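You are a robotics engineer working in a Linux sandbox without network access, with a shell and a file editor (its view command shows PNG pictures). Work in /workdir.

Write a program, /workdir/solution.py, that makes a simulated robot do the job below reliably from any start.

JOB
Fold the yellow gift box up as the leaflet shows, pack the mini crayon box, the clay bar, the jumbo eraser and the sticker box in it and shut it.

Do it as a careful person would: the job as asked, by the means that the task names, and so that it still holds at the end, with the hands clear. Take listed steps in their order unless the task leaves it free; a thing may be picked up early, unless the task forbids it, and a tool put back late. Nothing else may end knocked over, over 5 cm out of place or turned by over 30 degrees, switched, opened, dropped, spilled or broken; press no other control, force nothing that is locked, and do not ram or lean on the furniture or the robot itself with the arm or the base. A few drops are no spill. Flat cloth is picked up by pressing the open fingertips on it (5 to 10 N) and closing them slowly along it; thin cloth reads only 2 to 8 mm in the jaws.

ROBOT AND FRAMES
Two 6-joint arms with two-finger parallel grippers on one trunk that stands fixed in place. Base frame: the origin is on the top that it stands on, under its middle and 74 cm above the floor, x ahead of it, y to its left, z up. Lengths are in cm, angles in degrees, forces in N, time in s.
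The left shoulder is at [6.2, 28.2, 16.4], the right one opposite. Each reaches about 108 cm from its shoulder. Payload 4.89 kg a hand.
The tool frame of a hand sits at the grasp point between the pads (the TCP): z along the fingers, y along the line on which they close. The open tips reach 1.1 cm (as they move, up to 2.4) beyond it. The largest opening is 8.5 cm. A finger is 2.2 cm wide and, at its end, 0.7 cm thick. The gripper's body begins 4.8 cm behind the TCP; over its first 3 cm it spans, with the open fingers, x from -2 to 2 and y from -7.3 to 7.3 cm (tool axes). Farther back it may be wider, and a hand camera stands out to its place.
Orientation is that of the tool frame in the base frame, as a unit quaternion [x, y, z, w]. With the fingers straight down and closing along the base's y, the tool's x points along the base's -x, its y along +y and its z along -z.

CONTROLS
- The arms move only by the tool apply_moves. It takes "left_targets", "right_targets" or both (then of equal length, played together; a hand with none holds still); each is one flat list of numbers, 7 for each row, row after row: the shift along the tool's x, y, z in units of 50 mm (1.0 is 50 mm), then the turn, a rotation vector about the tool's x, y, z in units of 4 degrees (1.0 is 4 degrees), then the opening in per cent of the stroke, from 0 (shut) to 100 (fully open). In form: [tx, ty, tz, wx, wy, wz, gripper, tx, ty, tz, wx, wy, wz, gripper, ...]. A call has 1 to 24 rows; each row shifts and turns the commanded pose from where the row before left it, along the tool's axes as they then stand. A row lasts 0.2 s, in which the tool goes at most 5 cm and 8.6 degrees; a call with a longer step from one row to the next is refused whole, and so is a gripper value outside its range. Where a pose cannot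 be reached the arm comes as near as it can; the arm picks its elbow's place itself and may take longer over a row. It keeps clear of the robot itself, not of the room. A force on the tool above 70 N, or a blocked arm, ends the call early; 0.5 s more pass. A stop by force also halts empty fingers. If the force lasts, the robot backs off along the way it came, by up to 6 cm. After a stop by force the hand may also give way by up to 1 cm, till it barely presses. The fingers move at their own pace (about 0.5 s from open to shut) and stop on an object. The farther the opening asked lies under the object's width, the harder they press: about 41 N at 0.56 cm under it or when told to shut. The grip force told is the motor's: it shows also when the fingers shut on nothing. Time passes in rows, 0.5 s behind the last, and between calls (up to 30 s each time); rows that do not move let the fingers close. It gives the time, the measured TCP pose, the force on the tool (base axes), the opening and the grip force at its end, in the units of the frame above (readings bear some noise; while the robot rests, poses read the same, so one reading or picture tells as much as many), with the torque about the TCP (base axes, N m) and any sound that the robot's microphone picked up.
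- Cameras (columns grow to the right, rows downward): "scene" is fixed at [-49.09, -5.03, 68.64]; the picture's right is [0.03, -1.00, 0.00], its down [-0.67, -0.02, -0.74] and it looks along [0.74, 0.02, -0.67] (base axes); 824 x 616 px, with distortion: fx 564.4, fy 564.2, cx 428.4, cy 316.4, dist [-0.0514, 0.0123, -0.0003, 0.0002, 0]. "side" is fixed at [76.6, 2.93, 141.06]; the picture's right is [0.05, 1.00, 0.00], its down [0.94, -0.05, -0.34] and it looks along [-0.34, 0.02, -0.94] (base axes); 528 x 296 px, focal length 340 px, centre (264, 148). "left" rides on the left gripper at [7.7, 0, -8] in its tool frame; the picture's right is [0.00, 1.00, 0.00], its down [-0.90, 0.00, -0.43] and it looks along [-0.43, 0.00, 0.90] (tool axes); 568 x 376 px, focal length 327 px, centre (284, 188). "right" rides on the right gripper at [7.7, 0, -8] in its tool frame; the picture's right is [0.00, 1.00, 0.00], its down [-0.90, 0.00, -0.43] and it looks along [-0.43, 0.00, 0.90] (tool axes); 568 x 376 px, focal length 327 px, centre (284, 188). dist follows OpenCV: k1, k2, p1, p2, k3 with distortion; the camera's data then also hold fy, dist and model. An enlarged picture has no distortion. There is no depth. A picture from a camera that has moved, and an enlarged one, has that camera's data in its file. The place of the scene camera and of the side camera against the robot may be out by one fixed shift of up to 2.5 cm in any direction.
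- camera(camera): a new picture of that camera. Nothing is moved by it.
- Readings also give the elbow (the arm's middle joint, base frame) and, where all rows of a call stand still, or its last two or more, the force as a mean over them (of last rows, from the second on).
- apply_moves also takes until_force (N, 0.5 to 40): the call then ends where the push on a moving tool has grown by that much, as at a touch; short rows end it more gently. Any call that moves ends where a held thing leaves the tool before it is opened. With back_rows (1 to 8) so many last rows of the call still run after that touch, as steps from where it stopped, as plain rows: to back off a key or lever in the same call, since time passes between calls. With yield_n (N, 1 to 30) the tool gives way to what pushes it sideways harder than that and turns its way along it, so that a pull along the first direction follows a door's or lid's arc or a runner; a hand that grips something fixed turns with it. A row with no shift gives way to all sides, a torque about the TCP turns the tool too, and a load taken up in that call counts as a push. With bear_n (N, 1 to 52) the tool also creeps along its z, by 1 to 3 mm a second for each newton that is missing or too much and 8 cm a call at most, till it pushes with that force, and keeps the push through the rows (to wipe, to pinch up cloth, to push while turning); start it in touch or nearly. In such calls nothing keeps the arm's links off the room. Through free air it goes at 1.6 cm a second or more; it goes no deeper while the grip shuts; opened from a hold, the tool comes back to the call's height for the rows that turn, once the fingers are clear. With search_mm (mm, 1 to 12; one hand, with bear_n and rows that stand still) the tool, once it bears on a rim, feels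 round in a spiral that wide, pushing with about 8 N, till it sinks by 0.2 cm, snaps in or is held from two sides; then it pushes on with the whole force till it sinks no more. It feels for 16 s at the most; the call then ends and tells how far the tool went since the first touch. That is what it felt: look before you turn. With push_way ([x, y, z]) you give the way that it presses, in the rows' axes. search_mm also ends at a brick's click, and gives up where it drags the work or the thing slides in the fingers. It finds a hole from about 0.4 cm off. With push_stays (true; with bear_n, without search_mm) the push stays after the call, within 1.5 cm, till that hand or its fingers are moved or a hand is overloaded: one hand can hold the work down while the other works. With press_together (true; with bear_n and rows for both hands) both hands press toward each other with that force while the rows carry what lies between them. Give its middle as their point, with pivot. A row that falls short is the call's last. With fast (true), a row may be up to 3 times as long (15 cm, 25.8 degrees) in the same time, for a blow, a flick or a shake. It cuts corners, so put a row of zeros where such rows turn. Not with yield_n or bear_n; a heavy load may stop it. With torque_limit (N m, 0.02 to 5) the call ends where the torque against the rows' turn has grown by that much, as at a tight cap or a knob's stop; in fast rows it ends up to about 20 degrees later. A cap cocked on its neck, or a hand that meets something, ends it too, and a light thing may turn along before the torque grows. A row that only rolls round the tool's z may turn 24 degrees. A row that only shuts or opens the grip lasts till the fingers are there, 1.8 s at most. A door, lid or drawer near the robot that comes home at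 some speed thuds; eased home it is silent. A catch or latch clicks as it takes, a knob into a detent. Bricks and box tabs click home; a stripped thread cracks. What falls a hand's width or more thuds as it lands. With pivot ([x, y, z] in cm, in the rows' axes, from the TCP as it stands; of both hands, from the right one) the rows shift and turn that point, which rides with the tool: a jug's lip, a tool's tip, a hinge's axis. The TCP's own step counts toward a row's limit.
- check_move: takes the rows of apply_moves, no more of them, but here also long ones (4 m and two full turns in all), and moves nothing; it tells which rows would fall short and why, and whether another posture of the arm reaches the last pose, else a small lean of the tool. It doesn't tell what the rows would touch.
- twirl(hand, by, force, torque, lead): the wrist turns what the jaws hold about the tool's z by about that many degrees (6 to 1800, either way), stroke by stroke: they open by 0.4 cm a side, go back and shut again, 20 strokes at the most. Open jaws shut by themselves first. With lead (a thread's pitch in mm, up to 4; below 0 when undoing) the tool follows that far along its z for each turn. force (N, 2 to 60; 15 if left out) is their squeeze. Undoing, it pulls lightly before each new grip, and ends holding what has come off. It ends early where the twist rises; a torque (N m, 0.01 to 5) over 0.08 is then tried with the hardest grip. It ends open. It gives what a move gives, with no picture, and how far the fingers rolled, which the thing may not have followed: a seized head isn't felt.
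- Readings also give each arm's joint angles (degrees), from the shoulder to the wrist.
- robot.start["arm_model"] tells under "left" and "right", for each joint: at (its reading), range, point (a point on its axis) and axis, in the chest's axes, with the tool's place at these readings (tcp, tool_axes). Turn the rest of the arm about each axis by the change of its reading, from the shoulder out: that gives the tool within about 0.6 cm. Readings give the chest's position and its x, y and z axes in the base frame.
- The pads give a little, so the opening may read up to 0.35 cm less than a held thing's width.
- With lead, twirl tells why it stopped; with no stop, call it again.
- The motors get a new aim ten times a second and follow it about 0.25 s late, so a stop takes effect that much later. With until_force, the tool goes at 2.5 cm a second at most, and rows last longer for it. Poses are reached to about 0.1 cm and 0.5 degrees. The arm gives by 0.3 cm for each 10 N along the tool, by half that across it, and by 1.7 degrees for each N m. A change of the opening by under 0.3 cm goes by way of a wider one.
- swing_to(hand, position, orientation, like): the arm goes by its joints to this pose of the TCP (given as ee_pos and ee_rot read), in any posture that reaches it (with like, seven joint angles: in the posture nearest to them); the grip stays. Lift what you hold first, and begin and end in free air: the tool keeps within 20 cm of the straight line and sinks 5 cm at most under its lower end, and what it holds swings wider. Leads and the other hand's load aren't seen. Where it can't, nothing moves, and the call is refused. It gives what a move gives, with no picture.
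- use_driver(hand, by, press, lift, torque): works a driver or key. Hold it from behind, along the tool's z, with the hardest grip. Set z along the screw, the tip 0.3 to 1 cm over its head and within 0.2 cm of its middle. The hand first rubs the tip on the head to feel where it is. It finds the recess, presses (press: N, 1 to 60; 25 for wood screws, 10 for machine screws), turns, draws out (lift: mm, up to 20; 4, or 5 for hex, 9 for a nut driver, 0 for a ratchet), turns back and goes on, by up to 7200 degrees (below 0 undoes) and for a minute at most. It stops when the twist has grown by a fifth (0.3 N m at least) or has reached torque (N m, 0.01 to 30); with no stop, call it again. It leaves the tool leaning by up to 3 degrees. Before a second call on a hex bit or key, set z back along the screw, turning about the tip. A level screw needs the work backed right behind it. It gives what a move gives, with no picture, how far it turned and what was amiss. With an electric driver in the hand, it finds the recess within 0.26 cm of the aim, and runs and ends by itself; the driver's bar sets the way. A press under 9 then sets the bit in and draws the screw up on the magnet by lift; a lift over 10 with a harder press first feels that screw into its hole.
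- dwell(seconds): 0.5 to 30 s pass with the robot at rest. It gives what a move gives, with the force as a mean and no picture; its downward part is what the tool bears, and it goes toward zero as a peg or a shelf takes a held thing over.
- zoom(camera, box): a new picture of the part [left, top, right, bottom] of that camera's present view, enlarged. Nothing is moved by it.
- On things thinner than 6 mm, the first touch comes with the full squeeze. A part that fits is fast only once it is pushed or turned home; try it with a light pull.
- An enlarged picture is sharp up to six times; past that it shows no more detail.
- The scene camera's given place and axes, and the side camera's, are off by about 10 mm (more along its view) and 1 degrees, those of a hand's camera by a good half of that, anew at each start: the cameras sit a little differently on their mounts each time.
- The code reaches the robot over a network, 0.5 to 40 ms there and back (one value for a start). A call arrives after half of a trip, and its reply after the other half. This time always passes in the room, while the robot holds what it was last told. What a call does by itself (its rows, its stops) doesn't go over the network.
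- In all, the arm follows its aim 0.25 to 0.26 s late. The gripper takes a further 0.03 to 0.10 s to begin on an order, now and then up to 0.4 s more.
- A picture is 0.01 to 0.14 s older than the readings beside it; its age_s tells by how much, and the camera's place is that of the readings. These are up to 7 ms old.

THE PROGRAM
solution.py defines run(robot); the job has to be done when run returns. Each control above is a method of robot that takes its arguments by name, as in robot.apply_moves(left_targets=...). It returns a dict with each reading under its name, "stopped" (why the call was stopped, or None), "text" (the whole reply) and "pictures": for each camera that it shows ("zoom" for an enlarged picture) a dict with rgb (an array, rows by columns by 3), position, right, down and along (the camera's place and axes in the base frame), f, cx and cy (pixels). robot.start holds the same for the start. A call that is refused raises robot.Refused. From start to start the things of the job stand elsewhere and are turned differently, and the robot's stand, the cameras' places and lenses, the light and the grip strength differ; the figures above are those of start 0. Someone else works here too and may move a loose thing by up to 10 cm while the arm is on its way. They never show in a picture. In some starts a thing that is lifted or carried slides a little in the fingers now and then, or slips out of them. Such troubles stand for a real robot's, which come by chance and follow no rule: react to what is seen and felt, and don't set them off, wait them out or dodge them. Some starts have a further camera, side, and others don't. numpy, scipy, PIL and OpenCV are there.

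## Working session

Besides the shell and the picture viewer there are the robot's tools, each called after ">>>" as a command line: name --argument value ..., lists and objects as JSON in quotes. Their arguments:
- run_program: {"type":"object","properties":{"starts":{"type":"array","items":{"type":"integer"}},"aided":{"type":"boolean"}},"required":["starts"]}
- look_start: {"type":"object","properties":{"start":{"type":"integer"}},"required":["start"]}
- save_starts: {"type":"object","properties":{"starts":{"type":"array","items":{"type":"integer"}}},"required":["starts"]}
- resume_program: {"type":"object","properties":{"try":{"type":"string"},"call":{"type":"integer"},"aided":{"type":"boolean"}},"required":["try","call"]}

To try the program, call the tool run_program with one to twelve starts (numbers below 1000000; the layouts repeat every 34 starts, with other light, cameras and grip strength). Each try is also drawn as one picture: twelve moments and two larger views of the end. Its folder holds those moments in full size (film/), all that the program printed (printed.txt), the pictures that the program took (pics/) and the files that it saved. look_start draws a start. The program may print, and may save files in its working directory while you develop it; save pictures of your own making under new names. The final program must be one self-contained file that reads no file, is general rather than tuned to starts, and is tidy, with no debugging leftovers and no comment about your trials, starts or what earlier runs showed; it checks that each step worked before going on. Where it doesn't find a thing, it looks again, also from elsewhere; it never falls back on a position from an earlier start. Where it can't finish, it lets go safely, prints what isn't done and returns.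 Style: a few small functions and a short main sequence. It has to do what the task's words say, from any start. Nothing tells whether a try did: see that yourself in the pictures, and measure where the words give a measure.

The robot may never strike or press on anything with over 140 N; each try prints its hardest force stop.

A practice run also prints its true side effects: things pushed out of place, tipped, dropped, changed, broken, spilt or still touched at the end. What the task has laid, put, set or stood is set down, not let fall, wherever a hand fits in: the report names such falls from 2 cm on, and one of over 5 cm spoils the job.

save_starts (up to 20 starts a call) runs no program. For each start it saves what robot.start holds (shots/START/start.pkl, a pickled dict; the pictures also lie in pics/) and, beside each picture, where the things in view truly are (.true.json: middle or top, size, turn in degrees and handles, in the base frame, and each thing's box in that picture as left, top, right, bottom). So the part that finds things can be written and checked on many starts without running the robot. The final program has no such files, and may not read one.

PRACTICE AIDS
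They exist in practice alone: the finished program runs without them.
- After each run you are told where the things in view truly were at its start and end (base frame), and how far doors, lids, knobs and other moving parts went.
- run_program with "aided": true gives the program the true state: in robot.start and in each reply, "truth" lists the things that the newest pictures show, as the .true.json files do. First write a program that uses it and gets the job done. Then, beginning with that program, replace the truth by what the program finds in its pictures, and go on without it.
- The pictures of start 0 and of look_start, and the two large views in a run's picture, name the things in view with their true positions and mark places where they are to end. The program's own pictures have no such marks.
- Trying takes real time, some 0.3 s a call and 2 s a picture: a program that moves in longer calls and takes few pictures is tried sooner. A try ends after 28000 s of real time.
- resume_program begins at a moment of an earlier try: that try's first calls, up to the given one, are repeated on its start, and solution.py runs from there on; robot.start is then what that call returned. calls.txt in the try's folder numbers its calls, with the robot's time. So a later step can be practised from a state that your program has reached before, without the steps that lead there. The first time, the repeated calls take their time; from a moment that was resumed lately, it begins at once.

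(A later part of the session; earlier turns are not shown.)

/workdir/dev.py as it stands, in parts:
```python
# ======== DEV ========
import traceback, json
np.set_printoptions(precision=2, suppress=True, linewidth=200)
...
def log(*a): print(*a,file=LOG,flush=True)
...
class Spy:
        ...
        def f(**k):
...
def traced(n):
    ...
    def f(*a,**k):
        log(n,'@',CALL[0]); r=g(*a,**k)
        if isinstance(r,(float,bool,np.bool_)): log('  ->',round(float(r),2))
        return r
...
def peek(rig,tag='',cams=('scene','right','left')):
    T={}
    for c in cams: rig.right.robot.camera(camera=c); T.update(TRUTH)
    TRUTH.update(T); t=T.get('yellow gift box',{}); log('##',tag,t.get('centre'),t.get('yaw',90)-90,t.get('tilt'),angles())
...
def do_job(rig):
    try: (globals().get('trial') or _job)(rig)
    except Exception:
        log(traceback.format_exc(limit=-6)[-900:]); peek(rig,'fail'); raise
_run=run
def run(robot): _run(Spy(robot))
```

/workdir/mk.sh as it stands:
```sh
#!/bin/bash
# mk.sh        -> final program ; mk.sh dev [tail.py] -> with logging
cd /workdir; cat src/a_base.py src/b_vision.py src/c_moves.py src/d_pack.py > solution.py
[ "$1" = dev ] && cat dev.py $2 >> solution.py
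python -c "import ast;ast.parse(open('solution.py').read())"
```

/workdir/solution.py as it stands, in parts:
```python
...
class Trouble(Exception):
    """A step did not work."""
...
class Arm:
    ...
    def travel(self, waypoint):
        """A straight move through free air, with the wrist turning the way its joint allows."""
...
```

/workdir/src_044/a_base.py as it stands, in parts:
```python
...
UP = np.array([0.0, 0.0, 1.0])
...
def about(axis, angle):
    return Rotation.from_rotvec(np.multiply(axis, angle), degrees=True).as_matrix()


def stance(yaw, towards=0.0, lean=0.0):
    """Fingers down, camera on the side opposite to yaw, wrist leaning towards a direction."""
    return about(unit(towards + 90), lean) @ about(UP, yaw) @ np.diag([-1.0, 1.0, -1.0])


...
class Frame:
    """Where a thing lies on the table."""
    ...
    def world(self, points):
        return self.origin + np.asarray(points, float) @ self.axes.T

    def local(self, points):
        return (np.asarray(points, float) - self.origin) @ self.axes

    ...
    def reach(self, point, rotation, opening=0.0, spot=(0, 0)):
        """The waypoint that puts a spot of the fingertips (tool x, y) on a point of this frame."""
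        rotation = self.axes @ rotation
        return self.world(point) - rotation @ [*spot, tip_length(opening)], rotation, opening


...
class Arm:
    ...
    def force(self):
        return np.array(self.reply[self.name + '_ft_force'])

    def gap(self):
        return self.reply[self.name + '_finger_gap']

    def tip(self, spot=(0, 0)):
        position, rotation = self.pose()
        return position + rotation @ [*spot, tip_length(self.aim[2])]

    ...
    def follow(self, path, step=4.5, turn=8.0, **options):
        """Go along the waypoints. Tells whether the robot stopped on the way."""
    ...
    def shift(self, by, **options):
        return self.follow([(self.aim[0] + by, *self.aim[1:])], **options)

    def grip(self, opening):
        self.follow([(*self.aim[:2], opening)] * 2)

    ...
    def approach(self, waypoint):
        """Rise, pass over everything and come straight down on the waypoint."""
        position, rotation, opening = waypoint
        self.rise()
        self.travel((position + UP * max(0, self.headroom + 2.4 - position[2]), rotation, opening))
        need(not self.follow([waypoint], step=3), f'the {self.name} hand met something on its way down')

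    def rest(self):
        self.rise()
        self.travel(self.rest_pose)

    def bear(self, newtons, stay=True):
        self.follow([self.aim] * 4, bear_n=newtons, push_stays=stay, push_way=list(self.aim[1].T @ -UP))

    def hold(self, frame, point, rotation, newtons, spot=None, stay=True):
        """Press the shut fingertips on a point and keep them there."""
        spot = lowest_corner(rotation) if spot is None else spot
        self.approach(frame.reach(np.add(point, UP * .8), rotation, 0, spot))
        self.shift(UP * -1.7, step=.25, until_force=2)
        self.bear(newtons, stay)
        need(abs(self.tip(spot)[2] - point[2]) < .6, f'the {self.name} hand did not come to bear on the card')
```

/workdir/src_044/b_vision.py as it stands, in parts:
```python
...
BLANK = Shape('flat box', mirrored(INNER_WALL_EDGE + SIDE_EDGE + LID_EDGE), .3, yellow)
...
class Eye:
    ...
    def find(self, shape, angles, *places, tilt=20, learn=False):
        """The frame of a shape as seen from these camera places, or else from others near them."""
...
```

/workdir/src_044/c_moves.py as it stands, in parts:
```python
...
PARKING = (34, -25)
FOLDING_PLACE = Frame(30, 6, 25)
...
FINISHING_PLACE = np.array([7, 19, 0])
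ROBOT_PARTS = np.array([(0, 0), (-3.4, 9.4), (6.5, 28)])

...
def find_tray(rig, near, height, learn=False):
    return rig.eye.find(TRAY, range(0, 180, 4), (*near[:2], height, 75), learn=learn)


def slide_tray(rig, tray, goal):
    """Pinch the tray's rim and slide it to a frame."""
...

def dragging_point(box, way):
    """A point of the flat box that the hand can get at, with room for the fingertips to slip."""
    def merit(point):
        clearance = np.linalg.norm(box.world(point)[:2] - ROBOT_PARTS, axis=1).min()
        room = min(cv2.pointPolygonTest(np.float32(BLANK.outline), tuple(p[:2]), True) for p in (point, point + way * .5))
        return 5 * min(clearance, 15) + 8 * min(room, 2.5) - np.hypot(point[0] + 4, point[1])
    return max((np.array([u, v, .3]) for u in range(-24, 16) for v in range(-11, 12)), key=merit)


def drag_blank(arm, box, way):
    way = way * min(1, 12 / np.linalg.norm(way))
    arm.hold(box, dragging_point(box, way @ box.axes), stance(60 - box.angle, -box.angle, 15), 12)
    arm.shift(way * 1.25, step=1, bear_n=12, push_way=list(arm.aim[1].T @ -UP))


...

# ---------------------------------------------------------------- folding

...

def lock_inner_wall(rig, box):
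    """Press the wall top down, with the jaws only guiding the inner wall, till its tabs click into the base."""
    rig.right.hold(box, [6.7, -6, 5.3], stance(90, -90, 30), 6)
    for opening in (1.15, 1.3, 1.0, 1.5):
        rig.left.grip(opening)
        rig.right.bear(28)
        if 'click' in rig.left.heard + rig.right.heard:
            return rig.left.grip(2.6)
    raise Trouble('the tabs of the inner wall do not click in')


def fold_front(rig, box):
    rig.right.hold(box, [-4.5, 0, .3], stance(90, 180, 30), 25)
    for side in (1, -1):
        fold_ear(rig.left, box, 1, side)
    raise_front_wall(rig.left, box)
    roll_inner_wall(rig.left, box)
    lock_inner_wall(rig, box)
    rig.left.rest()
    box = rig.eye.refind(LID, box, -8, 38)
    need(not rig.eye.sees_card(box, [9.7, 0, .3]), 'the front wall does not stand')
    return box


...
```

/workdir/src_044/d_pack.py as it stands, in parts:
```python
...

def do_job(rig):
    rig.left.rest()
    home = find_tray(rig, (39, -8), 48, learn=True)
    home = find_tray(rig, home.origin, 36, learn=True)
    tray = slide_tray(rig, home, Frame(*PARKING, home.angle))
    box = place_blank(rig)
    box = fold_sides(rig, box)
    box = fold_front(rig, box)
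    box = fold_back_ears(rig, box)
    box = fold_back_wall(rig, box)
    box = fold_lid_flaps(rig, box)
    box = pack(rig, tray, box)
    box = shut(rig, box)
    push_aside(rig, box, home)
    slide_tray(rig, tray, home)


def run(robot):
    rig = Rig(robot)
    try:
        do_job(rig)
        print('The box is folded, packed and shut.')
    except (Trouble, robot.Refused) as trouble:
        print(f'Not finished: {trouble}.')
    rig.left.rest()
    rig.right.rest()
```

>>> run_program --starts '[24,10,29,6]' --aided true

```text
start 24: the program ran to its end; ended at 38 s after 29 calls; force stops 0; side effects: kit tray was pushed out of place; picture: runs/045_start24/film.png
truly, at the start (base frame, cm): yellow gift box middle [2.2, 22.9, 0.2], turned 140.0 degrees; mini crayon box middle [25.7, -3.9, 1.3], turned 80.0 degrees; yellow gift box inside top [2.1, 22.8, 0.3], turned 140.0 degrees; clay bar middle [27.3, 5.0, 1.3], turned 80.0 degrees; jumbo eraser middle [33.3, -5.1, 1.2], turned 80.0 degrees; sticker box middle [34.9, 3.7, 1.3], turned 80.0 degrees; blue goods tray middle [30.1, 0.0, 0.6], turned 80.0 degrees; yellow gift box left front ear middle [16.9, 23.4, 0.2], turned to -0.0 degrees (shut 90.0, open 0.0); yellow gift box left side middle [10.7, 15.9, 0.2], turned to 0.0 degrees (shut 90.0, open 0.0); yellow gift box left back ear middle [4.6, 8.6, 0.2], turned to 0.0 degrees (shut 90.0, open 0.0)
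truly, at the end (base frame, cm): yellow gift box middle [2.2, 22.9, 0.2], turned 140.0 degrees; mini crayon box middle [30.2, -28.8, 1.3], turned 81.0 degrees; yellow gift box inside top [2.1, 22.8, 0.3], turned 140.0 degrees; clay bar middle [31.7, -19.9, 1.3], turned 81.0 degrees; jumbo eraser middle [37.8, -30.1, 1.2], turned 81.0 degrees; sticker box middle [39.3, -21.2, 1.3], turned 81.0 degrees; blue goods tray middle [34.6, -25.0, 0.6], turned 81.0 degrees; yellow gift box left front ear middle [16.9, 23.4, 0.2], turned to -0.0 degrees (shut 90.0, open 0.0); yellow gift box inner wall middle [11.7, 34.5, 0.2], turned to 0.0 degrees (shut 90.0, open 0.0); yellow gift box wall top middle [10.0, 32.4, 0.2], turned to -0.0 degrees (shut 90.0, open 0.0); yellow gift box front wall middle [8.3, 30.3, 0.2], turned to -0.0 degrees (shut 90.0, open 0.0); yellow gift box left side middle [10.7, 15.9, 0.2], turned to 0.0 degrees (shut 90.0, open 0.0)
truly, parts that move: yellow gift box left front ear turns from 90 (shut) to 0 (open) degrees: -0 at the start, -0 to -0 on the way, -0 at the end; yellow gift box left side turns from 90 (shut) to 0 (open) degrees: 0 at the start, 0 to 0 on the way, 0 at the end; yellow gift box left back ear turns from 90 (shut) to 0 (open) degrees: 0 at the start, 0 to 0 on the way, 0 at the end; yellow gift box inner wall turns from 90 (shut) to 0 (open) degrees: 0 at the start, 0 to 0 on the way, 0 at the end; yellow gift box wall top turns from 90 (shut) to 0 (open) degrees: -0 at the start, -0 to -0 on the way, -0 at the end; yellow gift box front wall turns from 90 (shut) to 0 (open) degrees: -0 at the start, -0 to -0 on the way, -0 at the end; yellow gift box left lid wing turns from 90 (shut) to 0 (open) degrees: 0 at the start, 0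 to 0 on the way, 0 at the end; yellow gift box back wall turns from 90 (shut) to 0 (open) degrees: -0 at the start, -0 to -0 on the way, -0 at the end
Not finished: the right arm cannot reach its pose.

start 10: the program ran to its end; ended at 69 s after 47 calls; force stops 0; side effects: kit tray was pushed out of place; picture: runs/045_start10/film.png
truly, at the start (base frame, cm): yellow gift box middle [7.6, 17.4, 0.2], turned 174.0 degrees; mini crayon box middle [33.1, -0.1, 1.3], turned 116.0 degrees; yellow gift box inside top [7.6, 17.2, 0.3], turned 174.0 degrees; clay bar middle [29.1, 8.0, 1.3], turned 116.0 degrees; jumbo eraser middle [40.0, 3.3, 1.2], turned 116.0 degrees; sticker box middle [36.0, 11.4, 1.3], turned 116.0 degrees; blue goods tray middle [34.4, 5.6, 0.6], turned 116.0 degrees; yellow gift box left back ear middle [17.6, 6.7, 0.2], turned to 0.0 degrees (shut 90.0, open 0.0); yellow gift box left side middle [18.6, 16.2, 0.2], turned to 0.0 degrees (shut 90.0, open 0.0); yellow gift box left lid wing middle [15.6, -2.5, 0.2], turned to 0.0 degrees (shut 90.0, open 0.0); yellow gift box left front ear middle [19.6, 25.9, 0.2], turned to -0.0 degrees (shut 90.0, open 0.0)
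truly, at the end (base frame, cm): yellow gift box middle [24.4, 13.3, 0.2], turned 170.0 degrees; mini crayon box middle [31.9, -29.9, 1.3], turned 115.0 degrees; yellow gift box inside top [24.4, 13.1, 0.3], turned 170.0 degrees; clay bar middle [28.0, -21.8, 1.3], turned 115.0 degrees; jumbo eraser middle [38.8, -26.6, 1.2], turned 115.0 degrees; sticker box middle [35.0, -18.4, 1.3], turned 115.0 degrees; blue goods tray middle [33.3, -24.2, 0.6], turned 115.0 degrees; yellow gift box left front ear middle [36.9, 21.1, 0.2], turned to -0.0 degrees (shut 90.0, open 0.0); yellow gift box left lid wing middle [31.1, -7.0, 0.2], turned to 0.1 degrees (shut 90.0, open 0.0); yellow gift box inner wall middle [26.9, 28.1, 0.2], turned to 0.0 degrees (shut 90.0, open 0.0); yellow gift box wall top middle [26.4, 25.4, 0.2], turned to 0.0 degrees (shut 90.0, open 0.0); yellow gift box front wall middle [26.0, 22.7, 0.2], turned to 0.2 degrees (shut 90.0, open 0.0); yellow gift box left side middle [35.3, 11.5, 0.2], turned to 0.3 degrees (shut 90.0, open 0.0); yellow gift box lid flap middle [19.8, -13.5, 0.2], turned to 0.0 degrees (shut 90.0, open 0.0); yellow gift box left back ear middle [33.7, 2.1, 0.2], turned to 0.2 degrees (shut 90.0, open 0.0); yellow gift box lid middle [21.3, -5.1, 0.2], turned to -0.0 degrees (shut 90.0, open 0.0)
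truly, parts that move: yellow gift box left back ear turns from 90 (shut) to 0 (open) degrees: 0 at the start, 0 to 0.2 on the way, 0.2 at the end; yellow gift box left side turns from 90 (shut) to 0 (open) degrees: 0 at the start, 0 to 0.3 on the way, 0.3 at the end; yellow gift box left lid wing turns from 90 (shut) to 0 (open) degrees: 0 at the start, 0 to 0.1 on the way, 0.1 at the end; yellow gift box left front ear turns from 90 (shut) to 0 (open) degrees: -0 at the start, -0 to -0 on the way, -0 at the end; yellow gift box inner wall turns from 90 (shut) to 0 (open) degrees: 0 at the start, 0 to 0 on the way, 0 at the end; yellow gift box wall top turns from 90 (shut) to 0 (open) degrees: -0 at the start, -0 to -0 on the way, 0 at the end; yellow gift box front wall turns from 90 (shut) to 0 (open) degrees: -0 at the start, -0 to 0.2 on the way, 0.2 at the end; yellow gift box back wall turns from 90 (shut) to 0 (open) degrees: -0 at the start, -0 to 0.1 on the way, 0 at the end
Not finished: the right arm cannot reach its pose.

start 29: the program ran to its end; ended at 333 s after 188 calls; force stops 0; side effects: kit tray was pushed out of place; picture: runs/045_start29/film.png
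truly, at the start (base frame, cm): yellow gift box middle [8.0, 16.6, 0.2], turned 76.0 degrees; mini crayon box middle [26.3, -1.8, 1.3], turned -39.0 degrees; yellow gift box inside top [7.8, 16.7, 0.3], turned 76.0 degrees; clay bar middle [33.3, -7.5, 1.3], turned -39.0 degrees; jumbo eraser middle [21.4, -7.7, 1.2], turned -39.0 degrees; sticker box middle [28.4, -13.4, 1.3], turned -39.0 degrees; blue goods tray middle [27.5, -7.5, 0.6], turned -39.0 degrees
truly, at the end (base frame, cm): yellow gift box middle [30.9, 5.7, 0.2], turned 111.0 degrees; mini crayon box middle [33.7, -22.0, 1.3], turned -43.0 degrees; yellow gift box inside top [30.8, 5.7, 0.3], turned 111.0 degrees; clay bar middle [40.2, -28.1, 1.3], turned -43.0 degrees; jumbo eraser middle [28.4, -27.6, 1.2], turned -44.0 degrees; sticker box middle [34.9, -33.8, 1.3], turned -43.0 degrees; blue goods tray middle [34.5, -27.8, 0.6], turned -43.0 degrees; yellow gift box left side middle [34.1, -2.7, 2.5], turned to 80.6 degrees (shut 90.0, open 0.0); yellow gift box right front ear middle [35.3, 14.0, 3.0], turned to 86.5 degrees (shut 90.0, open 0.0); yellow gift box left back ear middle [25.2, -6.1, 2.5], turned to -1.2 degrees (shut 90.0, open 0.0); yellow gift box wall top middle [40.4, 9.3, 4.3], turned to 45.9 degrees (shut 90.0, open 0.0); yellow gift box inner wall middle [38.2, 8.5, 5.3], turned to 64.9 degrees (shut 90.0, open 0.0); yellow gift box left front ear middle [39.6, 2.4, 3.0], turned to 86.8 degrees (shut 90.0, open 0.0); yellow gift box right side middle [27.7, 14.2, 2.5], turned to 80.7 degrees (shut 90.0, open 0.0); yellow gift box front wall middle [39.0, 8.8, 2.1], turned to 51.6 degrees (shut 90.0, open 0.0); yellow gift box left lid wing middle [16.7, -10.3, 0.2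], turned to 0.2 degrees (shut 90.0, open 0.0)
truly, parts that move: yellow gift box right front ear turns from 90 (shut) to 0 (open) degrees: -0 at the start, -0.4 to 151.1 on the way, 86.5 at the end; yellow gift box inner wall turns from 90 (shut) to 0 (open) degrees: 0 at the start, -3 to 112.3 on the way, 64.9 at the end; yellow gift box wall top turns from 90 (shut) to 0 (open) degrees: -0 at the start, -0.2 to 89.1 on the way, 45.9 at the end; yellow gift box front wall turns from 90 (shut) to 0 (open) degrees: -0 at the start, -0.1 to 90.6 on the way, 51.6 at the end; yellow gift box right side turns from 90 (shut) to 0 (open) degrees: 0 at the start, 0 to 134.4 on the way, 80.7 at the end; yellow gift box left front ear turns from 90 (shut) to 0 (open) degrees: -0 at the start, -1.4 to 150.8 on the way, 86.8 at the end; yellow gift box left side turns from 90 (shut) to 0 (open) degrees: 0 at the start, 0 to 135 on the way, 80.6 at the end; yellow gift box left back ear turns from 90 (shut) to 0 (open) degrees: 0 at the start, -1.4 to 0.7 on the way, -1.2 at the end
Not finished: the tabs of the inner wall do not click in.

start 6: the program ran to its end; ended at 71 s after 47 calls; force stops 0; side effects: kit tray was pushed out of place; picture: runs/045_start6/film.png
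truly, at the start (base frame, cm): yellow gift box middle [7.2, 17.1, 0.2], turned 149.0 degrees; mini crayon box middle [28.3, -3.9, 1.3], turned 134.0 degrees; yellow gift box inside top [7.1, 16.9, 0.3], turned 149.0 degrees; clay bar middle [22.0, 2.6, 1.3], turned 134.0 degrees; jumbo eraser middle [33.8, 1.4, 1.2], turned 134.0 degrees; sticker box middle [27.6, 7.9, 1.3], turned 134.0 degrees; blue goods tray middle [27.8, 1.9, 0.6], turned 134.0 degrees; yellow gift box left front ear middle [21.7, 19.8, 0.2], turned to -0.0 degrees (shut 90.0, open 0.0); yellow gift box left side middle [16.7, 11.4, 0.2], turned to 0.0 degrees (shut 90.0, open 0.0)
truly, at the end (base frame, cm): yellow gift box middle [26.4, 11.3, 0.2], turned 142.0 degrees; mini crayon box middle [34.2, -30.8, 1.3], turned 133.0 degrees; yellow gift box inside top [26.3, 11.2, 0.3], turned 142.0 degrees; clay bar middle [28.0, -24.3, 1.3], turned 133.0 degrees; jumbo eraser middle [39.8, -25.5, 1.2], turned 133.0 degrees; sticker box middle [33.6, -19.0, 1.3], turned 133.0 degrees; blue goods tray middle [33.8, -24.9, 0.6], turned 133.0 degrees; yellow gift box inner wall middle [35.6, 23.1, 0.2], turned to 0.0 degrees (shut 90.0, open 0.0); yellow gift box wall top middle [34.0, 21.0, 0.2], turned to 0.0 degrees (shut 90.0, open 0.0); yellow gift box front wall middle [32.3, 18.8, 0.2], turned to 0.1 degrees (shut 90.0, open 0.0); yellow gift box left front ear middle [41.1, 12.2, 0.2], turned to -0.0 degrees (shut 90.0, open 0.0); yellow gift box left back ear middle [29.3, -3.0, 0.2], turned to 0.4 degrees (shut 90.0, open 0.0); yellow gift box right front ear middle [23.7, 25.8, 0.2], turned to -0.0 degrees (shut 90.0, open 0.0); yellow gift box left lid wing middle [22.7, -9.8, 0.2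], turned to 0.2 degrees (shut 90.0, open 0.0); yellow gift box left side middle [35.1, 4.5, 0.2], turned to 0.3 degrees (shut 90.0, open 0.0); yellow gift box right side middle [17.7, 18.1, 0.2], turned to 0.3 degrees (shut 90.0, open 0.0)
truly, parts that move: yellow gift box left front ear turns from 90 (shut) to 0 (open) degrees: -0 at the start, -0 to -0 on the way, -0 at the end; yellow gift box left side turns from 90 (shut) to 0 (open) degrees: 0 at the start, 0 to 0.3 on the way, 0.3 at the end; yellow gift box inner wall turns from 90 (shut) to 0 (open) degrees: 0 at the start, 0 to 0 on the way, 0 at the end; yellow gift box wall top turns from 90 (shut) to 0 (open) degrees: -0 at the start, -0 to -0 on the way, 0 at the end; yellow gift box front wall turns from 90 (shut) to 0 (open) degrees: -0 at the start, -0 to 0.1 on the way, 0.1 at the end; yellow gift box right front ear turns from 90 (shut) to 0 (open) degrees: -0 at the start, -0 to -0 on the way, -0 at the end; yellow gift box left back ear turns from 90 (shut) to 0 (open) degrees: 0 at the start, 0 to 0.4 on the way, 0.4 at the end; yellow gift box left lid wing turns from 90 (shut) to 0 (open) degrees: 0 at the start, 0 to 0.2 on the way, 0.2 at the end
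Not finished: the right arm cannot reach its pose.
```

```bash
cd /workdir; cat > lg.sh <<'E'
#!/bin/bash
# compact logs of a run number
for d in runs/$1_start*; do echo "=== $d"; grep -v -e dwell -e '^ *File' -e '\^\^' -e '~~' -e 'raise_flap\|fold_ear\|^  ->' $d/log.txt | cut -c1-${2:-150} | tail -${3:-12}; done
E
chmod +x lg.sh; ./lg.sh 045 170 16
```

```text
=== runs/045_start10
place_blank @ 20
 find 23 flat box [ 7.17 17.93 83.47] err [0.48 0.48] -0.5  [-0.    0.01 -0.08 -0.16  0.14  0.01 -0.06]
drag_blank @ 23
 find 32 flat box [18.98 15.12 81.06] err [0.36 0.38] -0.9  
drag_blank @ 32
 find 41 flat box [24.09 13.69 79.64] err [0.33 0.38] -0.4  
turn_blank @ 41
  !! 42 t66 ['right hand out of reach, approached as far as the arm can: row 15 (row 15: the arm would meet the other arm; short by 0.7 cm and 2.0 degrees)']
+ UP * max(0, self.headroom + 2.4 - position[2]), rotation, opening))
    return self.follow([(start + way * t, about(lean0 + (lean1 - lean0) * t, 1) @ stance(yaw0 + (yaw1 - yaw0) * t),
                         waypoint[2]) for t in np.arange(1, count + 1) / count])
    need(not short, f'the {self.name} arm cannot reach its pose')
    raise Trouble(complaint)
<run_path>.Trouble: the right arm cannot reach its pose

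## fail [24.4, 13.3, 0.2] 80.0 0 
=== runs/045_start24
 find 7 tray [29.51  0.01 80.94] err [-0.08  0.59] 0.9  [ 0.   -0.01  0.08 -0.09  0.04  0.   -0.01]
slide_tray @ 7
 find 10 tray [29.54  0.01 80.9 ] err [-0.08  0.56] 0.9  
 find 20 tray [ 33.96 -24.99  81.55] err [-0.08  0.63] 0.6  
place_blank @ 20
 find 23 flat box [ 2.39 23.29 51.06] err [0.42 0.1 ] 1.1  [ 0.01 -0.01  0.07 -0.03 -0.05 -0.   -0.06]
drag_blank @ 23
  !! 24 t34 ['right hand out of reach, approached as far as the arm can: row 9 (row 9: the arm would meet the other arm; short by 0.6 cm and 2.0 degrees)']
+ UP * max(0, self.headroom + 2.4 - position[2]), rotation, opening))
    return self.follow([(start + way * t, about(lean0 + (lean1 - lean0) * t, 1) @ stance(yaw0 + (yaw1 - yaw0) * t),
                         waypoint[2]) for t in np.arange(1, count + 1) / count])
    need(not short, f'the {self.name} arm cannot reach its pose')
    raise Trouble(complaint)
<run_path>.Trouble: the right arm cannot reach its pose

## fail [2.2, 22.9, 0.2] 50.0 0 
=== runs/045_start29
 find 103 box [30.89  5.72 21.56] err [-0.09  0.06] -0.4 Ls=79 
 find 123 box [31.02  5.6  21.51] err [-0.08  0.03] -0.5 Ls=79 Rs=79 
fold_front @ 123
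raise_front_wall @ 140
roll_inner_wall @ 160
lock_inner_wall @ 168
Traceback (most recent call last):
<run_path>.Trouble: the tabs of the inner wall do not click in

## fail [30.9, 5.8, 0.2] 21.0 0 F=89 I=101 Lfe=90 Ls=88 Rfe=90 Rs=88 T=72
=== runs/045_start6
place_blank @ 20
 find 23 flat box [ 7.21 17.09 59.12] err [-0.01 -0.01] 0.1  [ 0.01  0.03 -0.19 -0.25  0.72  0.07 -0.  ]
drag_blank @ 23
 find 32 flat box [18.14 14.84 54.41] err [ 0.05 -0.02] 0.4  
drag_blank @ 32
 find 41 flat box [26.5  11.29 52.06] err [ 0.05 -0.08] 0.1  
turn_blank @ 41
  !! 42 t67 ['right hand out of reach, approached as far as the arm can: row 11 (row 11: the arm would meet the other arm; short by 0.6 cm and 2.0 degrees)']
+ UP * max(0, self.headroom + 2.4 - position[2]), rotation, opening))
    return self.follow([(start + way * t, about(lean0 + (lean1 - lean0) * t, 1) @ stance(yaw0 + (yaw1 - yaw0) * t),
                         waypoint[2]) for t in np.arange(1, count + 1) / count])
    need(not short, f'the {self.name} arm cannot reach its pose')
    raise Trouble(complaint)
<run_path>.Trouble: the right arm cannot reach its pose

## fail [26.4, 11.3, 0.2] 52.0 0 
```

```bash
cd /workdir
cat > tr.py <<'E'
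def trial(rig):
    box=Frame(31.02,5.6,21.51); L,R=rig.left,rig.right
    def S(t): peek(rig,f'{t} FL{L.force()@box.axes} gap {L.gap()} FR{R.force()@box.axes} R {box.local(R.tip())} {L.heard+R.heard}',('left',))
    S('pinched')
    R.hold(box, [6.7, -6, 5.3], stance(90, -90, 30), 6); S('6')
    R.bear(14); S('14')
    for o in (1.3,.95,.6,1.25,.9,0,1.6,0,2.6):
        L.grip(o); S(o)
E
./mk.sh dev tr.py
```

```text
(no output)
```

>>> resume_program --try "045_start29" --call 168 --aided true

```text
start 29: the program ran to its end; ended at 334 s after 31 calls; force stops 0; side effects: kit tray was pushed out of place; picture: runs/046_start29/film.png
truly, at the start (base frame, cm): yellow gift box middle [8.0, 16.6, 0.2], turned 76.0 degrees; mini crayon box middle [26.3, -1.8, 1.3], turned -39.0 degrees; yellow gift box inside top [7.8, 16.7, 0.3], turned 76.0 degrees; clay bar middle [33.3, -7.5, 1.3], turned -39.0 degrees; jumbo eraser middle [21.4, -7.7, 1.2], turned -39.0 degrees; sticker box middle [28.4, -13.4, 1.3], turned -39.0 degrees; blue goods tray middle [27.5, -7.5, 0.6], turned -39.0 degrees
truly, at the end (base frame, cm): yellow gift box middle [30.8, 5.7, 0.2], turned 111.0 degrees; mini crayon box middle [33.7, -22.0, 1.3], turned -43.0 degrees; yellow gift box inside top [30.7, 5.6, 0.3], turned 111.0 degrees; clay bar middle [40.2, -28.1, 1.3], turned -43.0 degrees; jumbo eraser middle [28.4, -27.6, 1.2], turned -44.0 degrees; sticker box middle [34.9, -33.8, 1.3], turned -43.0 degrees; blue goods tray middle [34.5, -27.8, 0.6], turned -43.0 degrees; yellow gift box left side middle [34.0, -2.5, 2.6], turned to 88.9 degrees (shut 90.0, open 0.0); yellow gift box right front ear middle [35.1, 13.5, 2.6], turned to 89.6 degrees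 (shut 90.0, open 0.0); yellow gift box left back ear middle [25.1, -6.0, 2.5], turned to -1.2 degrees (shut 90.0, open 0.0); yellow gift box left front ear middle [39.3, 2.7, 2.6], turned to 89.6 degrees (shut 90.0, open 0.0); yellow gift box wall top middle [37.2, 8.1, 5.0], turned to 83.0 degrees (shut 90.0, open 0.0); yellow gift box right side middle [27.7, 13.8, 2.6], turned to 88.9 degrees (shut 90.0, open 0.0); yellow gift box front wall middle [37.5, 8.2, 2.6], turned to 89.4 degrees (shut 90.0, open 0.0); yellow gift box inner wall middle [36.9, 8.0, 2.7], turned to 96.1 degrees (shut 90.0, open 0.0); yellow gift box left lid wing middle [16.8, -10.5, 0.2], turned to 0.2 degrees (shut 90.0, open 0.0)
truly, parts that move: yellow gift box right front ear turns from 90 (shut) to 0 (open) degrees: -0 at the start, -0.4 to 151.1 on the way, 89.6 at the end; yellow gift box inner wall turns from 90 (shut) to 0 (open) degrees: 0 at the start, -3 to 112.3 on the way, 96.1 at the end; yellow gift box wall top turns from 90 (shut) to 0 (open) degrees: -0 at the start, -0.2 to 89.1 on the way, 83 at the end; yellow gift box front wall turns from 90 (shut) to 0 (open) degrees: -0 at the start, -0.1 to 90.6 on the way, 89.4 at the end; yellow gift box right side turns from 90 (shut) to 0 (open) degrees: 0 at the start, 0 to 134.4 on the way, 88.9 at the end; yellow gift box left front ear turns from 90 (shut) to 0 (open) degrees: -0 at the start, -1.4 to 150.8 on the way, 89.6 at the end; yellow gift box left side turns from 90 (shut) to 0 (open) degrees: 0 at the start, 0 to 135 on the way, 88.9 at the end; yellow gift box left back ear turns from 90 (shut) to 0 (open) degrees: 0 at the start, -1.4 to 0.7 on the way, -1.2 at the end
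The box is folded, packed and shut.
```

```bash
cd /workdir; cat runs/046_start29/log.txt; head -20 runs/045_start29/log.txt
```

```text
## pinched FL[ 3.75 -3.3  -2.9 ] gap 0.95 FR[-6.21 -1.31 26.3 ] R [-4.3   0.09  0.34]  [31.0, 5.6, 0.1] 22.0 0 F=90 I=112 Lfe=90 Ls=89 Rfe=90 Rs=89 T=68
## 6 FL[ 3.75 -3.3  -2.9 ] gap 0.95 FR[-1.68  1.2   5.3 ] R [ 6.63 -5.04  5.81]  [30.8, 5.7, 0.2] 21.0 0 F=90 I=112 Lfe=90 Ls=89 Rfe=90 Rs=89 T=68
## 14 FL[ 3.75 -3.3  -2.9 ] gap 0.95 FR[-1.21 -0.06 13.2 ] R [ 6.67 -5.04  5.79]  [30.8, 5.7, 0.2] 21.0 0 F=90 I=112 Lfe=90 Ls=89 Rfe=90 Rs=89 T=68
## 1.3 FL[1.02 0.14 0.1 ] gap 1.32 FR[-1.21 -0.06 13.2 ] R [ 6.67 -5.04  5.79]  [30.8, 5.7, 0.2] 21.0 0 F=90 I=108 Lfe=90 Ls=89 Rfe=90 Rs=89 T=70
## 0.95 FL[-0.35 -0.08 -0.7 ] gap 1.02 FR[-1.21 -0.06 13.2 ] R [ 6.67 -5.04  5.79]  [30.8, 5.7, 0.2] 21.0 0 F=90 I=109 Lfe=90 Ls=89 Rfe=90 Rs=88 T=70
## 0.6 FL[ 1.34 -0.42 -0.3 ] gap 0.92 FR[-1.21 -0.06 13.2 ] R [ 6.67 -5.04  5.79]  [30.8, 5.7, 0.2] 21.0 0 F=90 I=107 Lfe=90 Ls=88 Rfe=90 Rs=88 T=73
  !! 16 t323 ['heard: click, click']
## 1.25 FL[-0.61 -0.19  0.  ] gap 1.24 FR[-1.21 -0.06 13.2 ] R [ 6.67 -5.04  5.79] click, click [30.8, 5.7, 0.2] 21.0 0 F=90 I=98 Lfe=90 Ls=89 Rfe=90 Rs=89 T=81
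## 0.9 FL[-0.31 -0.52  0.4 ] gap 0.98 FR[-1.21 -0.06 13.2 ] R [ 6.67 -5.04  5.79] click, click [30.8, 5.7, 0.2] 21.0 0 F=90 I=98 Lfe=90 Ls=89 Rfe=90 Rs=89 T=82
## 0 FL[0.31 1.6  0.3 ] gap 0.91 FR[-1.21 -0.06 13.2 ] R [ 6.67 -5.04  5.79] click, click [30.8, 5.7, 0.2] 21.0 0 F=90 I=98 Lfe=90 Ls=89 Rfe=90 Rs=89 T=82
## 1.6 FL[ 0.26 -0.43  0.  ] gap 1.6 FR[-1.21 -0.06 13.2 ] R [ 6.67 -5.04  5.79] click, click [30.8, 5.7, 0.2] 21.0 0 F=89 I=97 Lfe=90 Ls=89 Rfe=90 Rs=89 T=82
## 0 FL[ 1.61  1.09 -0.2 ] gap 0.94 FR[-1.21 -0.06 13.2 ] R [ 6.67 -5.04  5.79] click, click [30.9, 5.7, 0.2] 21.0 0 F=90 I=98 Lfe=90 Ls=89 Rfe=90 Rs=89 T=83
## 2.6 FL[ 0.43 -0.28  0.1 ] gap 2.61 FR[-1.21 -0.06 13.2 ] R [ 6.67 -5.04  5.79] click, click [30.9, 5.7, 0.2] 21.0 0 F=90 I=96 Lfe=90 Ls=89 Rfe=90 Rs=89 T=83
 find 4 tray [ 27.65  -8.22 140.35] err [-0.58  0.46] -0.6  [-0.   -0.01  0.07 -0.1   0.09  0.01  0.03]
 find 7 tray [ 27.42  -8.11 140.56] err [-0.32  0.52] -0.4  [ 0.   -0.02  0.24 -0.07  0.32  0.03 -0.01]
slide_tray @ 7
 find 10 tray [ 27.42  -8.1  140.47] err [-0.32  0.51] -0.5  
 find 20 tray [ 33.53 -25.34 140.47] err [-0.35  0.54] -0.5  
place_blank @ 20
 find 23 flat box [  7.09  17.17 -14.4 ] err [-1.02  0.33] -0.4  [-0.   -0.02  0.23 -0.07  0.3   0.03 -0.09]
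drag_blank @ 23
 find 32 flat box [ 15.65  10.81 -16.97] err [-0.96  0.24] 0.0  
drag_blank @ 32
 find 41 flat box [ 23.15   4.16 -18.05] err [-0.86  0.21] -0.0  
drag_blank @ 41
 find 50 flat box [ 28.37   0.09 -12.84] err [-0.89  0.2 ] 0.2  
turn_blank @ 50
 find 58 flat box [27.78  8.56 18.69] err [-0.66  0.61] -0.3  
drag_blank @ 58
 find 67 flat box [30.34  5.22 18.53] err [-0.62  0.55] -0.5  
turn_blank @ 67
 find 75 flat box [30.25  5.99 21.51] err [-0.65  0.68] -0.5  
 find 82 flat box [30.94  5.65 21.58] err [-0.14  0.1 ] -0.4  [ 0.07  0.51  0.34 -0.26  0.52  0.04 -0.11]
```

```bash
cd /workdir; python - <<'E'
s=open('src/c_moves.py').read()
a=s.index('def lock_inner_wall'); b=s.index('def fold_front(')
s=s[:a]+'''def lock_inner_wall(rig, box):
    """Bear on the wall top while the jaws squeeze and ease the inner wall, till its tabs click into the base."""
    rig.right.hold(box, [6.7, -6, 5.3], stance(90, -90, 30), 15)
    for attempt in range(8):
        rig.left.grip(1.25)
        if 'click' in rig.left.heard + rig.right.heard:
            rig.right.bear(30)
            return rig.left.grip(2.6)
        rig.right.bear(15 + attempt % 3 * 6)
        rig.left.grip(0)
    raise Trouble('the tabs of the inner wall do not click in')


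'''+s[b:]
open('src/c_moves.py','w').write(s)
E
cat > tr.py <<'E'
def trial(rig):
    import time; log(time.time())
    L,R=rig.left,rig.right
    L.travel((np.array([60,32,40]),stance(0),0)); R.travel((np.array([28,6,20]),stance(60),0))
    def ok(p,rot,show=False):
        rows=[x for row,_ in R.rows([(np.array(p,float)-rot[:,2]*2.4,rot,0)],400,400) for x in row]
        r=R.robot.r.check_move(right_targets=[float(x) for x in rows])
        if show: log({k:str(v)[:300] for k,v in r.items()})
        t=r['text']; return 'A' if 'other arm' in t else 'B' if 'body' in t else 'S' if 'short' in t and 'no row' not in t.lower() else '.'
    ok([28,6,1],stance(60),1); ok([8,26,1],stance(60),1)
    for name,rot in (('60,0,15',stance(60,0,15)),('60,-30,25',stance(60,-30,25)),('150,-30,20',stance(150,-30,20)),('80',stance(80))):
        log(name)
        for x in (22,19,16,13,10,7): log(x,' '.join(ok([x,y,.3],rot) for y in (32,29,26,23,20,17,14,11)))
    log(time.time())
E
./mk.sh dev tr.py; sed -i 's/^    rig.left.rest()\n    rig.right.rest()//' solution.py
```

```text
(no output)
```

>>> run_program --starts '[24]'

```text
start 24: the program ran to its end; ended at 16 s after 198 calls; force stops 0; side effects: none; picture: runs/047_start24/film.png
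truly, at the start (base frame, cm): yellow gift box middle [2.2, 22.9, 0.2], turned 140.0 degrees; mini crayon box middle [25.7, -3.9, 1.3], turned 80.0 degrees; yellow gift box inside top [2.1, 22.8, 0.3], turned 140.0 degrees; clay bar middle [27.3, 5.0, 1.3], turned 80.0 degrees; jumbo eraser middle [33.3, -5.1, 1.2], turned 80.0 degrees; sticker box middle [34.9, 3.7, 1.3], turned 80.0 degrees; blue goods tray middle [30.1, 0.0, 0.6], turned 80.0 degrees; yellow gift box left front ear middle [16.9, 23.4, 0.2], turned to -0.0 degrees (shut 90.0, open 0.0); yellow gift box left side middle [10.7, 15.9, 0.2], turned to 0.0 degrees (shut 90.0, open 0.0); yellow gift box left back ear middle [4.6, 8.6, 0.2], turned to 0.0 degrees (shut 90.0, open 0.0)
truly, at the end (base frame, cm): yellow gift box middle [2.2, 22.9, 0.2], turned 140.0 degrees; mini crayon box middle [25.7, -3.9, 1.3], turned 80.0 degrees; yellow gift box inside top [2.1, 22.8, 0.3], turned 140.0 degrees; clay bar middle [27.3, 5.0, 1.3], turned 80.0 degrees; jumbo eraser middle [33.3, -5.1, 1.2], turned 80.0 degrees; sticker box middle [34.9, 3.7, 1.3], turned 80.0 degrees; blue goods tray middle [30.1, 0.0, 0.6], turned 80.0 degrees; yellow gift box left front ear middle [16.9, 23.4, 0.2], turned to -0.0 degrees (shut 90.0, open 0.0); yellow gift box inner wall middle [11.7, 34.5, 0.2], turned to 0.0 degrees (shut 90.0, open 0.0); yellow gift box wall top middle [10.0, 32.4, 0.2], turned to -0.0 degrees (shut 90.0, open 0.0); yellow gift box front wall middle [8.3, 30.3, 0.2], turned to -0.0 degrees (shut 90.0, open 0.0); yellow gift box left side middle [10.7, 15.9, 0.2], turned to 0.0 degrees (shut 90.0, open 0.0)
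truly, parts that move: yellow gift box left front ear turns from 90 (shut) to 0 (open) degrees: -0 at the start, -0 to -0 on the way, -0 at the end; yellow gift box left side turns from 90 (shut) to 0 (open) degrees: 0 at the start, 0 to 0 on the way, 0 at the end; yellow gift box left back ear turns from 90 (shut) to 0 (open) degrees: 0 at the start, 0 to 0 on the way, 0 at the end; yellow gift box left lid wing turns from 90 (shut) to 0 (open) degrees: 0 at the start, 0 to 0 on the way, 0 at the end; yellow gift box front wall turns from 90 (shut) to 0 (open) degrees: -0 at the start, -0 to -0 on the way, -0 at the end; yellow gift box wall top turns from 90 (shut) to 0 (open) degrees: -0 at the start, -0 to -0 on the way, -0 at the end; yellow gift box inner wall turns from 90 (shut) to 0 (open) degrees: 0 at the start, 0 to 0 on the way, 0 at the end; yellow gift box back wall turns from 90 (shut) to 0 (open) degrees: -0 at the start, -0 to -0 on the way, -0 at the end
The box is folded, packed and shut.
```

```bash
cd /workdir; cat runs/047_start24/log.txt
```

```text
1797990891.928521
{'stopped': 'None', 'text': 'every row is in reach', 'every row is in reach': '', 'pictures': '{}'}
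{'stopped': 'None', 'text': 'right hand would fall short: row 1 (row 1: the arm would meet the other arm; short by 14.2 cm and 0.0 degrees; no clear posture reaches the last pose from here)', 'right hand would fall short': 'row 1 (row 1: the arm would meet the other arm; short by 14.2 cm and 0.0 degrees; no clear posture reaches the last pose from here)', 'pictures': '{}'}
60,0,15
22 . . . . . . . .
19 . . . . . . . .
16 A A A . . . . .
13 A A A A A . . .
10 A A A A A . . .
7 A A A A A A . .
60,-30,25
22 . . . . . . . .
19 . . . . . . . .
16 A A . . . . . .
13 A A A A . . . .
10 A A A A A . . .
7 A A A A A . . .
150,-30,20
22 . . . . . . . .
19 . . . . . . . .
16 A A . . . . . .
13 A A A A . . . .
10 A A A A A . . .
7 A A A A A . . .
80
22 . . . . . . . .
19 A A . . . . . .
16 A A A A . . . .
13 A A A A A A . .
10 A A A A A A . .
7 A A A A A A . .
1797990933.2114313
```

```bash
cd /workdir; python - <<'E'
s=open('src/c_moves.py').read()
s=s.replace("ROBOT_PARTS = np.array([(0, 0), (-3.4, 9.4), (6.5, 28)])","KEEP_AWAY = [((0, 0), 14), ((-3.4, 9.4), 14), ((6.5, 28.2), 11.5)]  # the camera post, its bracket, the left shoulder")
a=s.index('def dragging_point'); b=s.index('# ---------------------------------------------------------------- folding')
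s=s[:a]+'''def drag_blank(arm, box, way, turn):
    """Drag the flat box with the fingertips, from a point that leaves them room to slip and helps it turn."""
    distance = np.linalg.norm(way)
    heading = way @ box.axes / distance

    def merit(choice):
        point, length = choice
        crowding = max(radius - np.linalg.norm(box.world(point)[:2] - part) for part, radius in KEEP_AWAY)
        room = min(cv2.pointPolygonTest(np.float32(BLANK.outline), tuple(end[:2]), True)
                   for end in (point, point + heading * length * .55))
        lever = point - [-4, 0, 0]
        return (length - 10 * max(crowding, 0) - 10 * max(1.8 - room, 0) - .1 * np.linalg.norm(lever)
                - .3 * abs(np.cross(lever, heading)[2] - turn / 3))
    point, length = max(((np.array([u, v, .3]), min(length, distance))
                         for u in range(-24, 16) for v in range(-11, 12) for length in (4, 8, 12)), key=merit)
    arm.hold(box, point, stance(60 - box.angle, -30 - box.angle, 25), 12)
    arm.shift(way / distance * length * 1.25, step=1, bear_n=12, push_way=list(arm.aim[1].T @ -UP))


def turn_blank(arm, box, by):
    """Push the side edge of the inner wall round; the flat box turns about the back wall."""
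    side = np.sign(by)

    def at(angle, v, z):
        point = PIVOT + about(UP, angle) @ ([15.3, -side * v, z] - PIVOT)
        return box.reach(point, stance(angle, angle + side * 90, 25), 0, (0, .42 * side))
    arm.approach(at(0, 9.5, .9))
    arm.follow([at(0, 9.5, .12)], step=.25)
    arm.follow([at(angle, 8.1, .12) for angle in np.linspace(0, by, int(abs(by) / 2) + 2)] + [at(by, 9, .12)])


def place_blank(rig):
    """Bring the flat box to where both hands get at all its flaps."""
    rig.left.travel((np.array([58, 32, 34]), stance(0), 0))
    box = rig.eye.find(BLANK, range(-150, 210, 4), (20, 12, 48, -50), learn=True)
    for _ in range(16):
        turn = FOLDING_PLACE.angle - box.angle
        way = FOLDING_PLACE.world(PIVOT) - box.world(PIVOT) + [0, max(.16 * turn, -.03 * turn), 0]
        past_shoulder = box.world([15.3, 9.5, 0])[0] - 17.5
        way[0] = max(way[0], 2 - past_shoulder)
        if abs(turn) > 4 and np.linalg.norm(way) < 4 and past_shoulder > 0:
            turn_blank(rig.right, box, np.clip(turn * 1.1, -35, 35))
        elif np.linalg.norm(way) > 1.5:
            drag_blank(rig.right, box, way, turn)
        else:
            places = [(*box.world([-4, v, 0])[:2], 40, box.angle + yaw) for v, yaw in ((2, -90), (-2, 90))]
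            return rig.eye.find(BLANK, [box.angle], *places, learn=True)
        box = rig.eye.find(BLANK, range(-150, 210, 4), (22, 6, 46, -50))
    raise Trouble('the flat box cannot be brought to the folding place')


'''+s[b:]
s=s.replace("KEEP_AWAY = [","PIVOT = np.array([-13, 0, 0])\nKEEP_AWAY = [")
open('src/c_moves.py','w').write(s)
s=open('src/d_pack.py').read()
s=s.replace("def do_job(rig):\n    rig.left.rest()\n","def do_job(rig):\n")
open('src/d_pack.py','w').write(s)
s=open('src/c_moves.py').read()
s=s.replace("    rig.left.travel((np.array([58, 32, 34]), stance(0), 0))\n","")
open('src/c_moves.py','w').write(s)
s=open('src/d_pack.py').read()
s=s.replace("def do_job(rig):\n","def do_job(rig):\n    rig.left.travel((np.array([58, 32, 34]), stance(0), 0))\n")
open('src/d_pack.py','w').write(s)
s=open('dev.py').read()
s=s.replace("    except Exception:\n","    except Exception:\n",1).replace("    try: (globals().get('trial') or _job)(rig)\n","    try: (globals().get('trial') or _job)(rig)\n")
s=s.replace("peek(rig,'fail'); raise\n","peek(rig,'fail'); raise\n    if 'trial' in globals(): raise SystemExit\n")
s=s.replace("def run(robot): _run(Spy(robot))","def run(robot):\n    try: _run(Spy(robot))\n    except SystemExit: print('partial trial ended')")
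s=s.replace("log(n,'@',CALL[0]);","log(n,'@',CALL[0],f'{time.time()-T0:.0f}s');").replace("import traceback, json","import traceback, json, time\nT0=time.time()")
s=s.replace("log(traceback.format_exc(limit=-6)[-900:])","log('FAIL',[f'{f.name}:{f.lineno}' for f in traceback.extract_tb(sys.exc_info()[2]) if f.name!='f'],repr(sys.exc_info()[1]))").replace("import traceback,","import sys, traceback,")
open('dev.py','w').write(s)
E
cat > tr.py <<'E'
def trial(rig):
    rig.left.travel((np.array([58, 32, 34]), stance(0), 0))
    home = find_tray(rig, (39, -8), 48, learn=True)
    home = find_tray(rig, home.origin, 36, learn=True)
    tray = slide_tray(rig, home, Frame(*PARKING, home.angle))
    box = place_blank(rig); log(time.time()-T0)
E
./mk.sh dev tr.py
```

```text
(no output)
```

>>> run_program --starts '[24]' --aided true

```text
start 24: the program ran to its end; ended at 40 s after 29 calls; force stops 0; side effects: kit tray was pushed out of place; picture: runs/048_start24/film.png
truly, at the start (base frame, cm): yellow gift box middle [2.2, 22.9, 0.2], turned 140.0 degrees; mini crayon box middle [25.7, -3.9, 1.3], turned 80.0 degrees; yellow gift box inside top [2.1, 22.8, 0.3], turned 140.0 degrees; clay bar middle [27.3, 5.0, 1.3], turned 80.0 degrees; jumbo eraser middle [33.3, -5.1, 1.2], turned 80.0 degrees; sticker box middle [34.9, 3.7, 1.3], turned 80.0 degrees; blue goods tray middle [30.1, 0.0, 0.6], turned 80.0 degrees; yellow gift box left front ear middle [16.9, 23.4, 0.2], turned to -0.0 degrees (shut 90.0, open 0.0); yellow gift box left side middle [10.7, 15.9, 0.2], turned to 0.0 degrees (shut 90.0, open 0.0); yellow gift box left back ear middle [4.6, 8.6, 0.2], turned to 0.0 degrees (shut 90.0, open 0.0)
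truly, at the end (base frame, cm): yellow gift box middle [2.2, 22.9, 0.2], turned 140.0 degrees; mini crayon box middle [30.0, -28.9, 1.3], turned 81.0 degrees; yellow gift box inside top [2.1, 22.8, 0.3], turned 140.0 degrees; clay bar middle [31.5, -20.0, 1.3], turned 81.0 degrees; jumbo eraser middle [37.6, -30.2, 1.2], turned 81.0 degrees; sticker box middle [39.1, -21.3, 1.3], turned 81.0 degrees; blue goods tray middle [34.4, -25.1, 0.6], turned 81.0 degrees; yellow gift box left front ear middle [16.9, 23.4, 0.2], turned to -0.0 degrees (shut 90.0, open 0.0); yellow gift box inner wall middle [11.7, 34.5, 0.2], turned to 0.0 degrees (shut 90.0, open 0.0); yellow gift box wall top middle [10.0, 32.4, 0.2], turned to -0.0 degrees (shut 90.0, open 0.0); yellow gift box front wall middle [8.3, 30.3, 0.2], turned to -0.0 degrees (shut 90.0, open 0.0); yellow gift box left side middle [10.7, 15.9, 0.2], turned to 0.0 degrees (shut 90.0, open 0.0)
truly, parts that move: yellow gift box left front ear turns from 90 (shut) to 0 (open) degrees: -0 at the start, -0 to -0 on the way, -0 at the end; yellow gift box left side turns from 90 (shut) to 0 (open) degrees: 0 at the start, 0 to 0 on the way, 0 at the end; yellow gift box left back ear turns from 90 (shut) to 0 (open) degrees: 0 at the start, 0 to 0 on the way, 0 at the end; yellow gift box left lid wing turns from 90 (shut) to 0 (open) degrees: 0 at the start, 0 to 0 on the way, 0 at the end; yellow gift box front wall turns from 90 (shut) to 0 (open) degrees: -0 at the start, -0 to -0 on the way, -0 at the end; yellow gift box wall top turns from 90 (shut) to 0 (open) degrees: -0 at the start, -0 to -0 on the way, -0 at the end; yellow gift box inner wall turns from 90 (shut) to 0 (open) degrees: 0 at the start, 0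 to 0 on the way, 0 at the end; yellow gift box back wall turns from 90 (shut) to 0 (open) degrees: -0 at the start, -0 to -0 on the way, -0 at the end
Not finished: the right arm cannot reach its pose.
```

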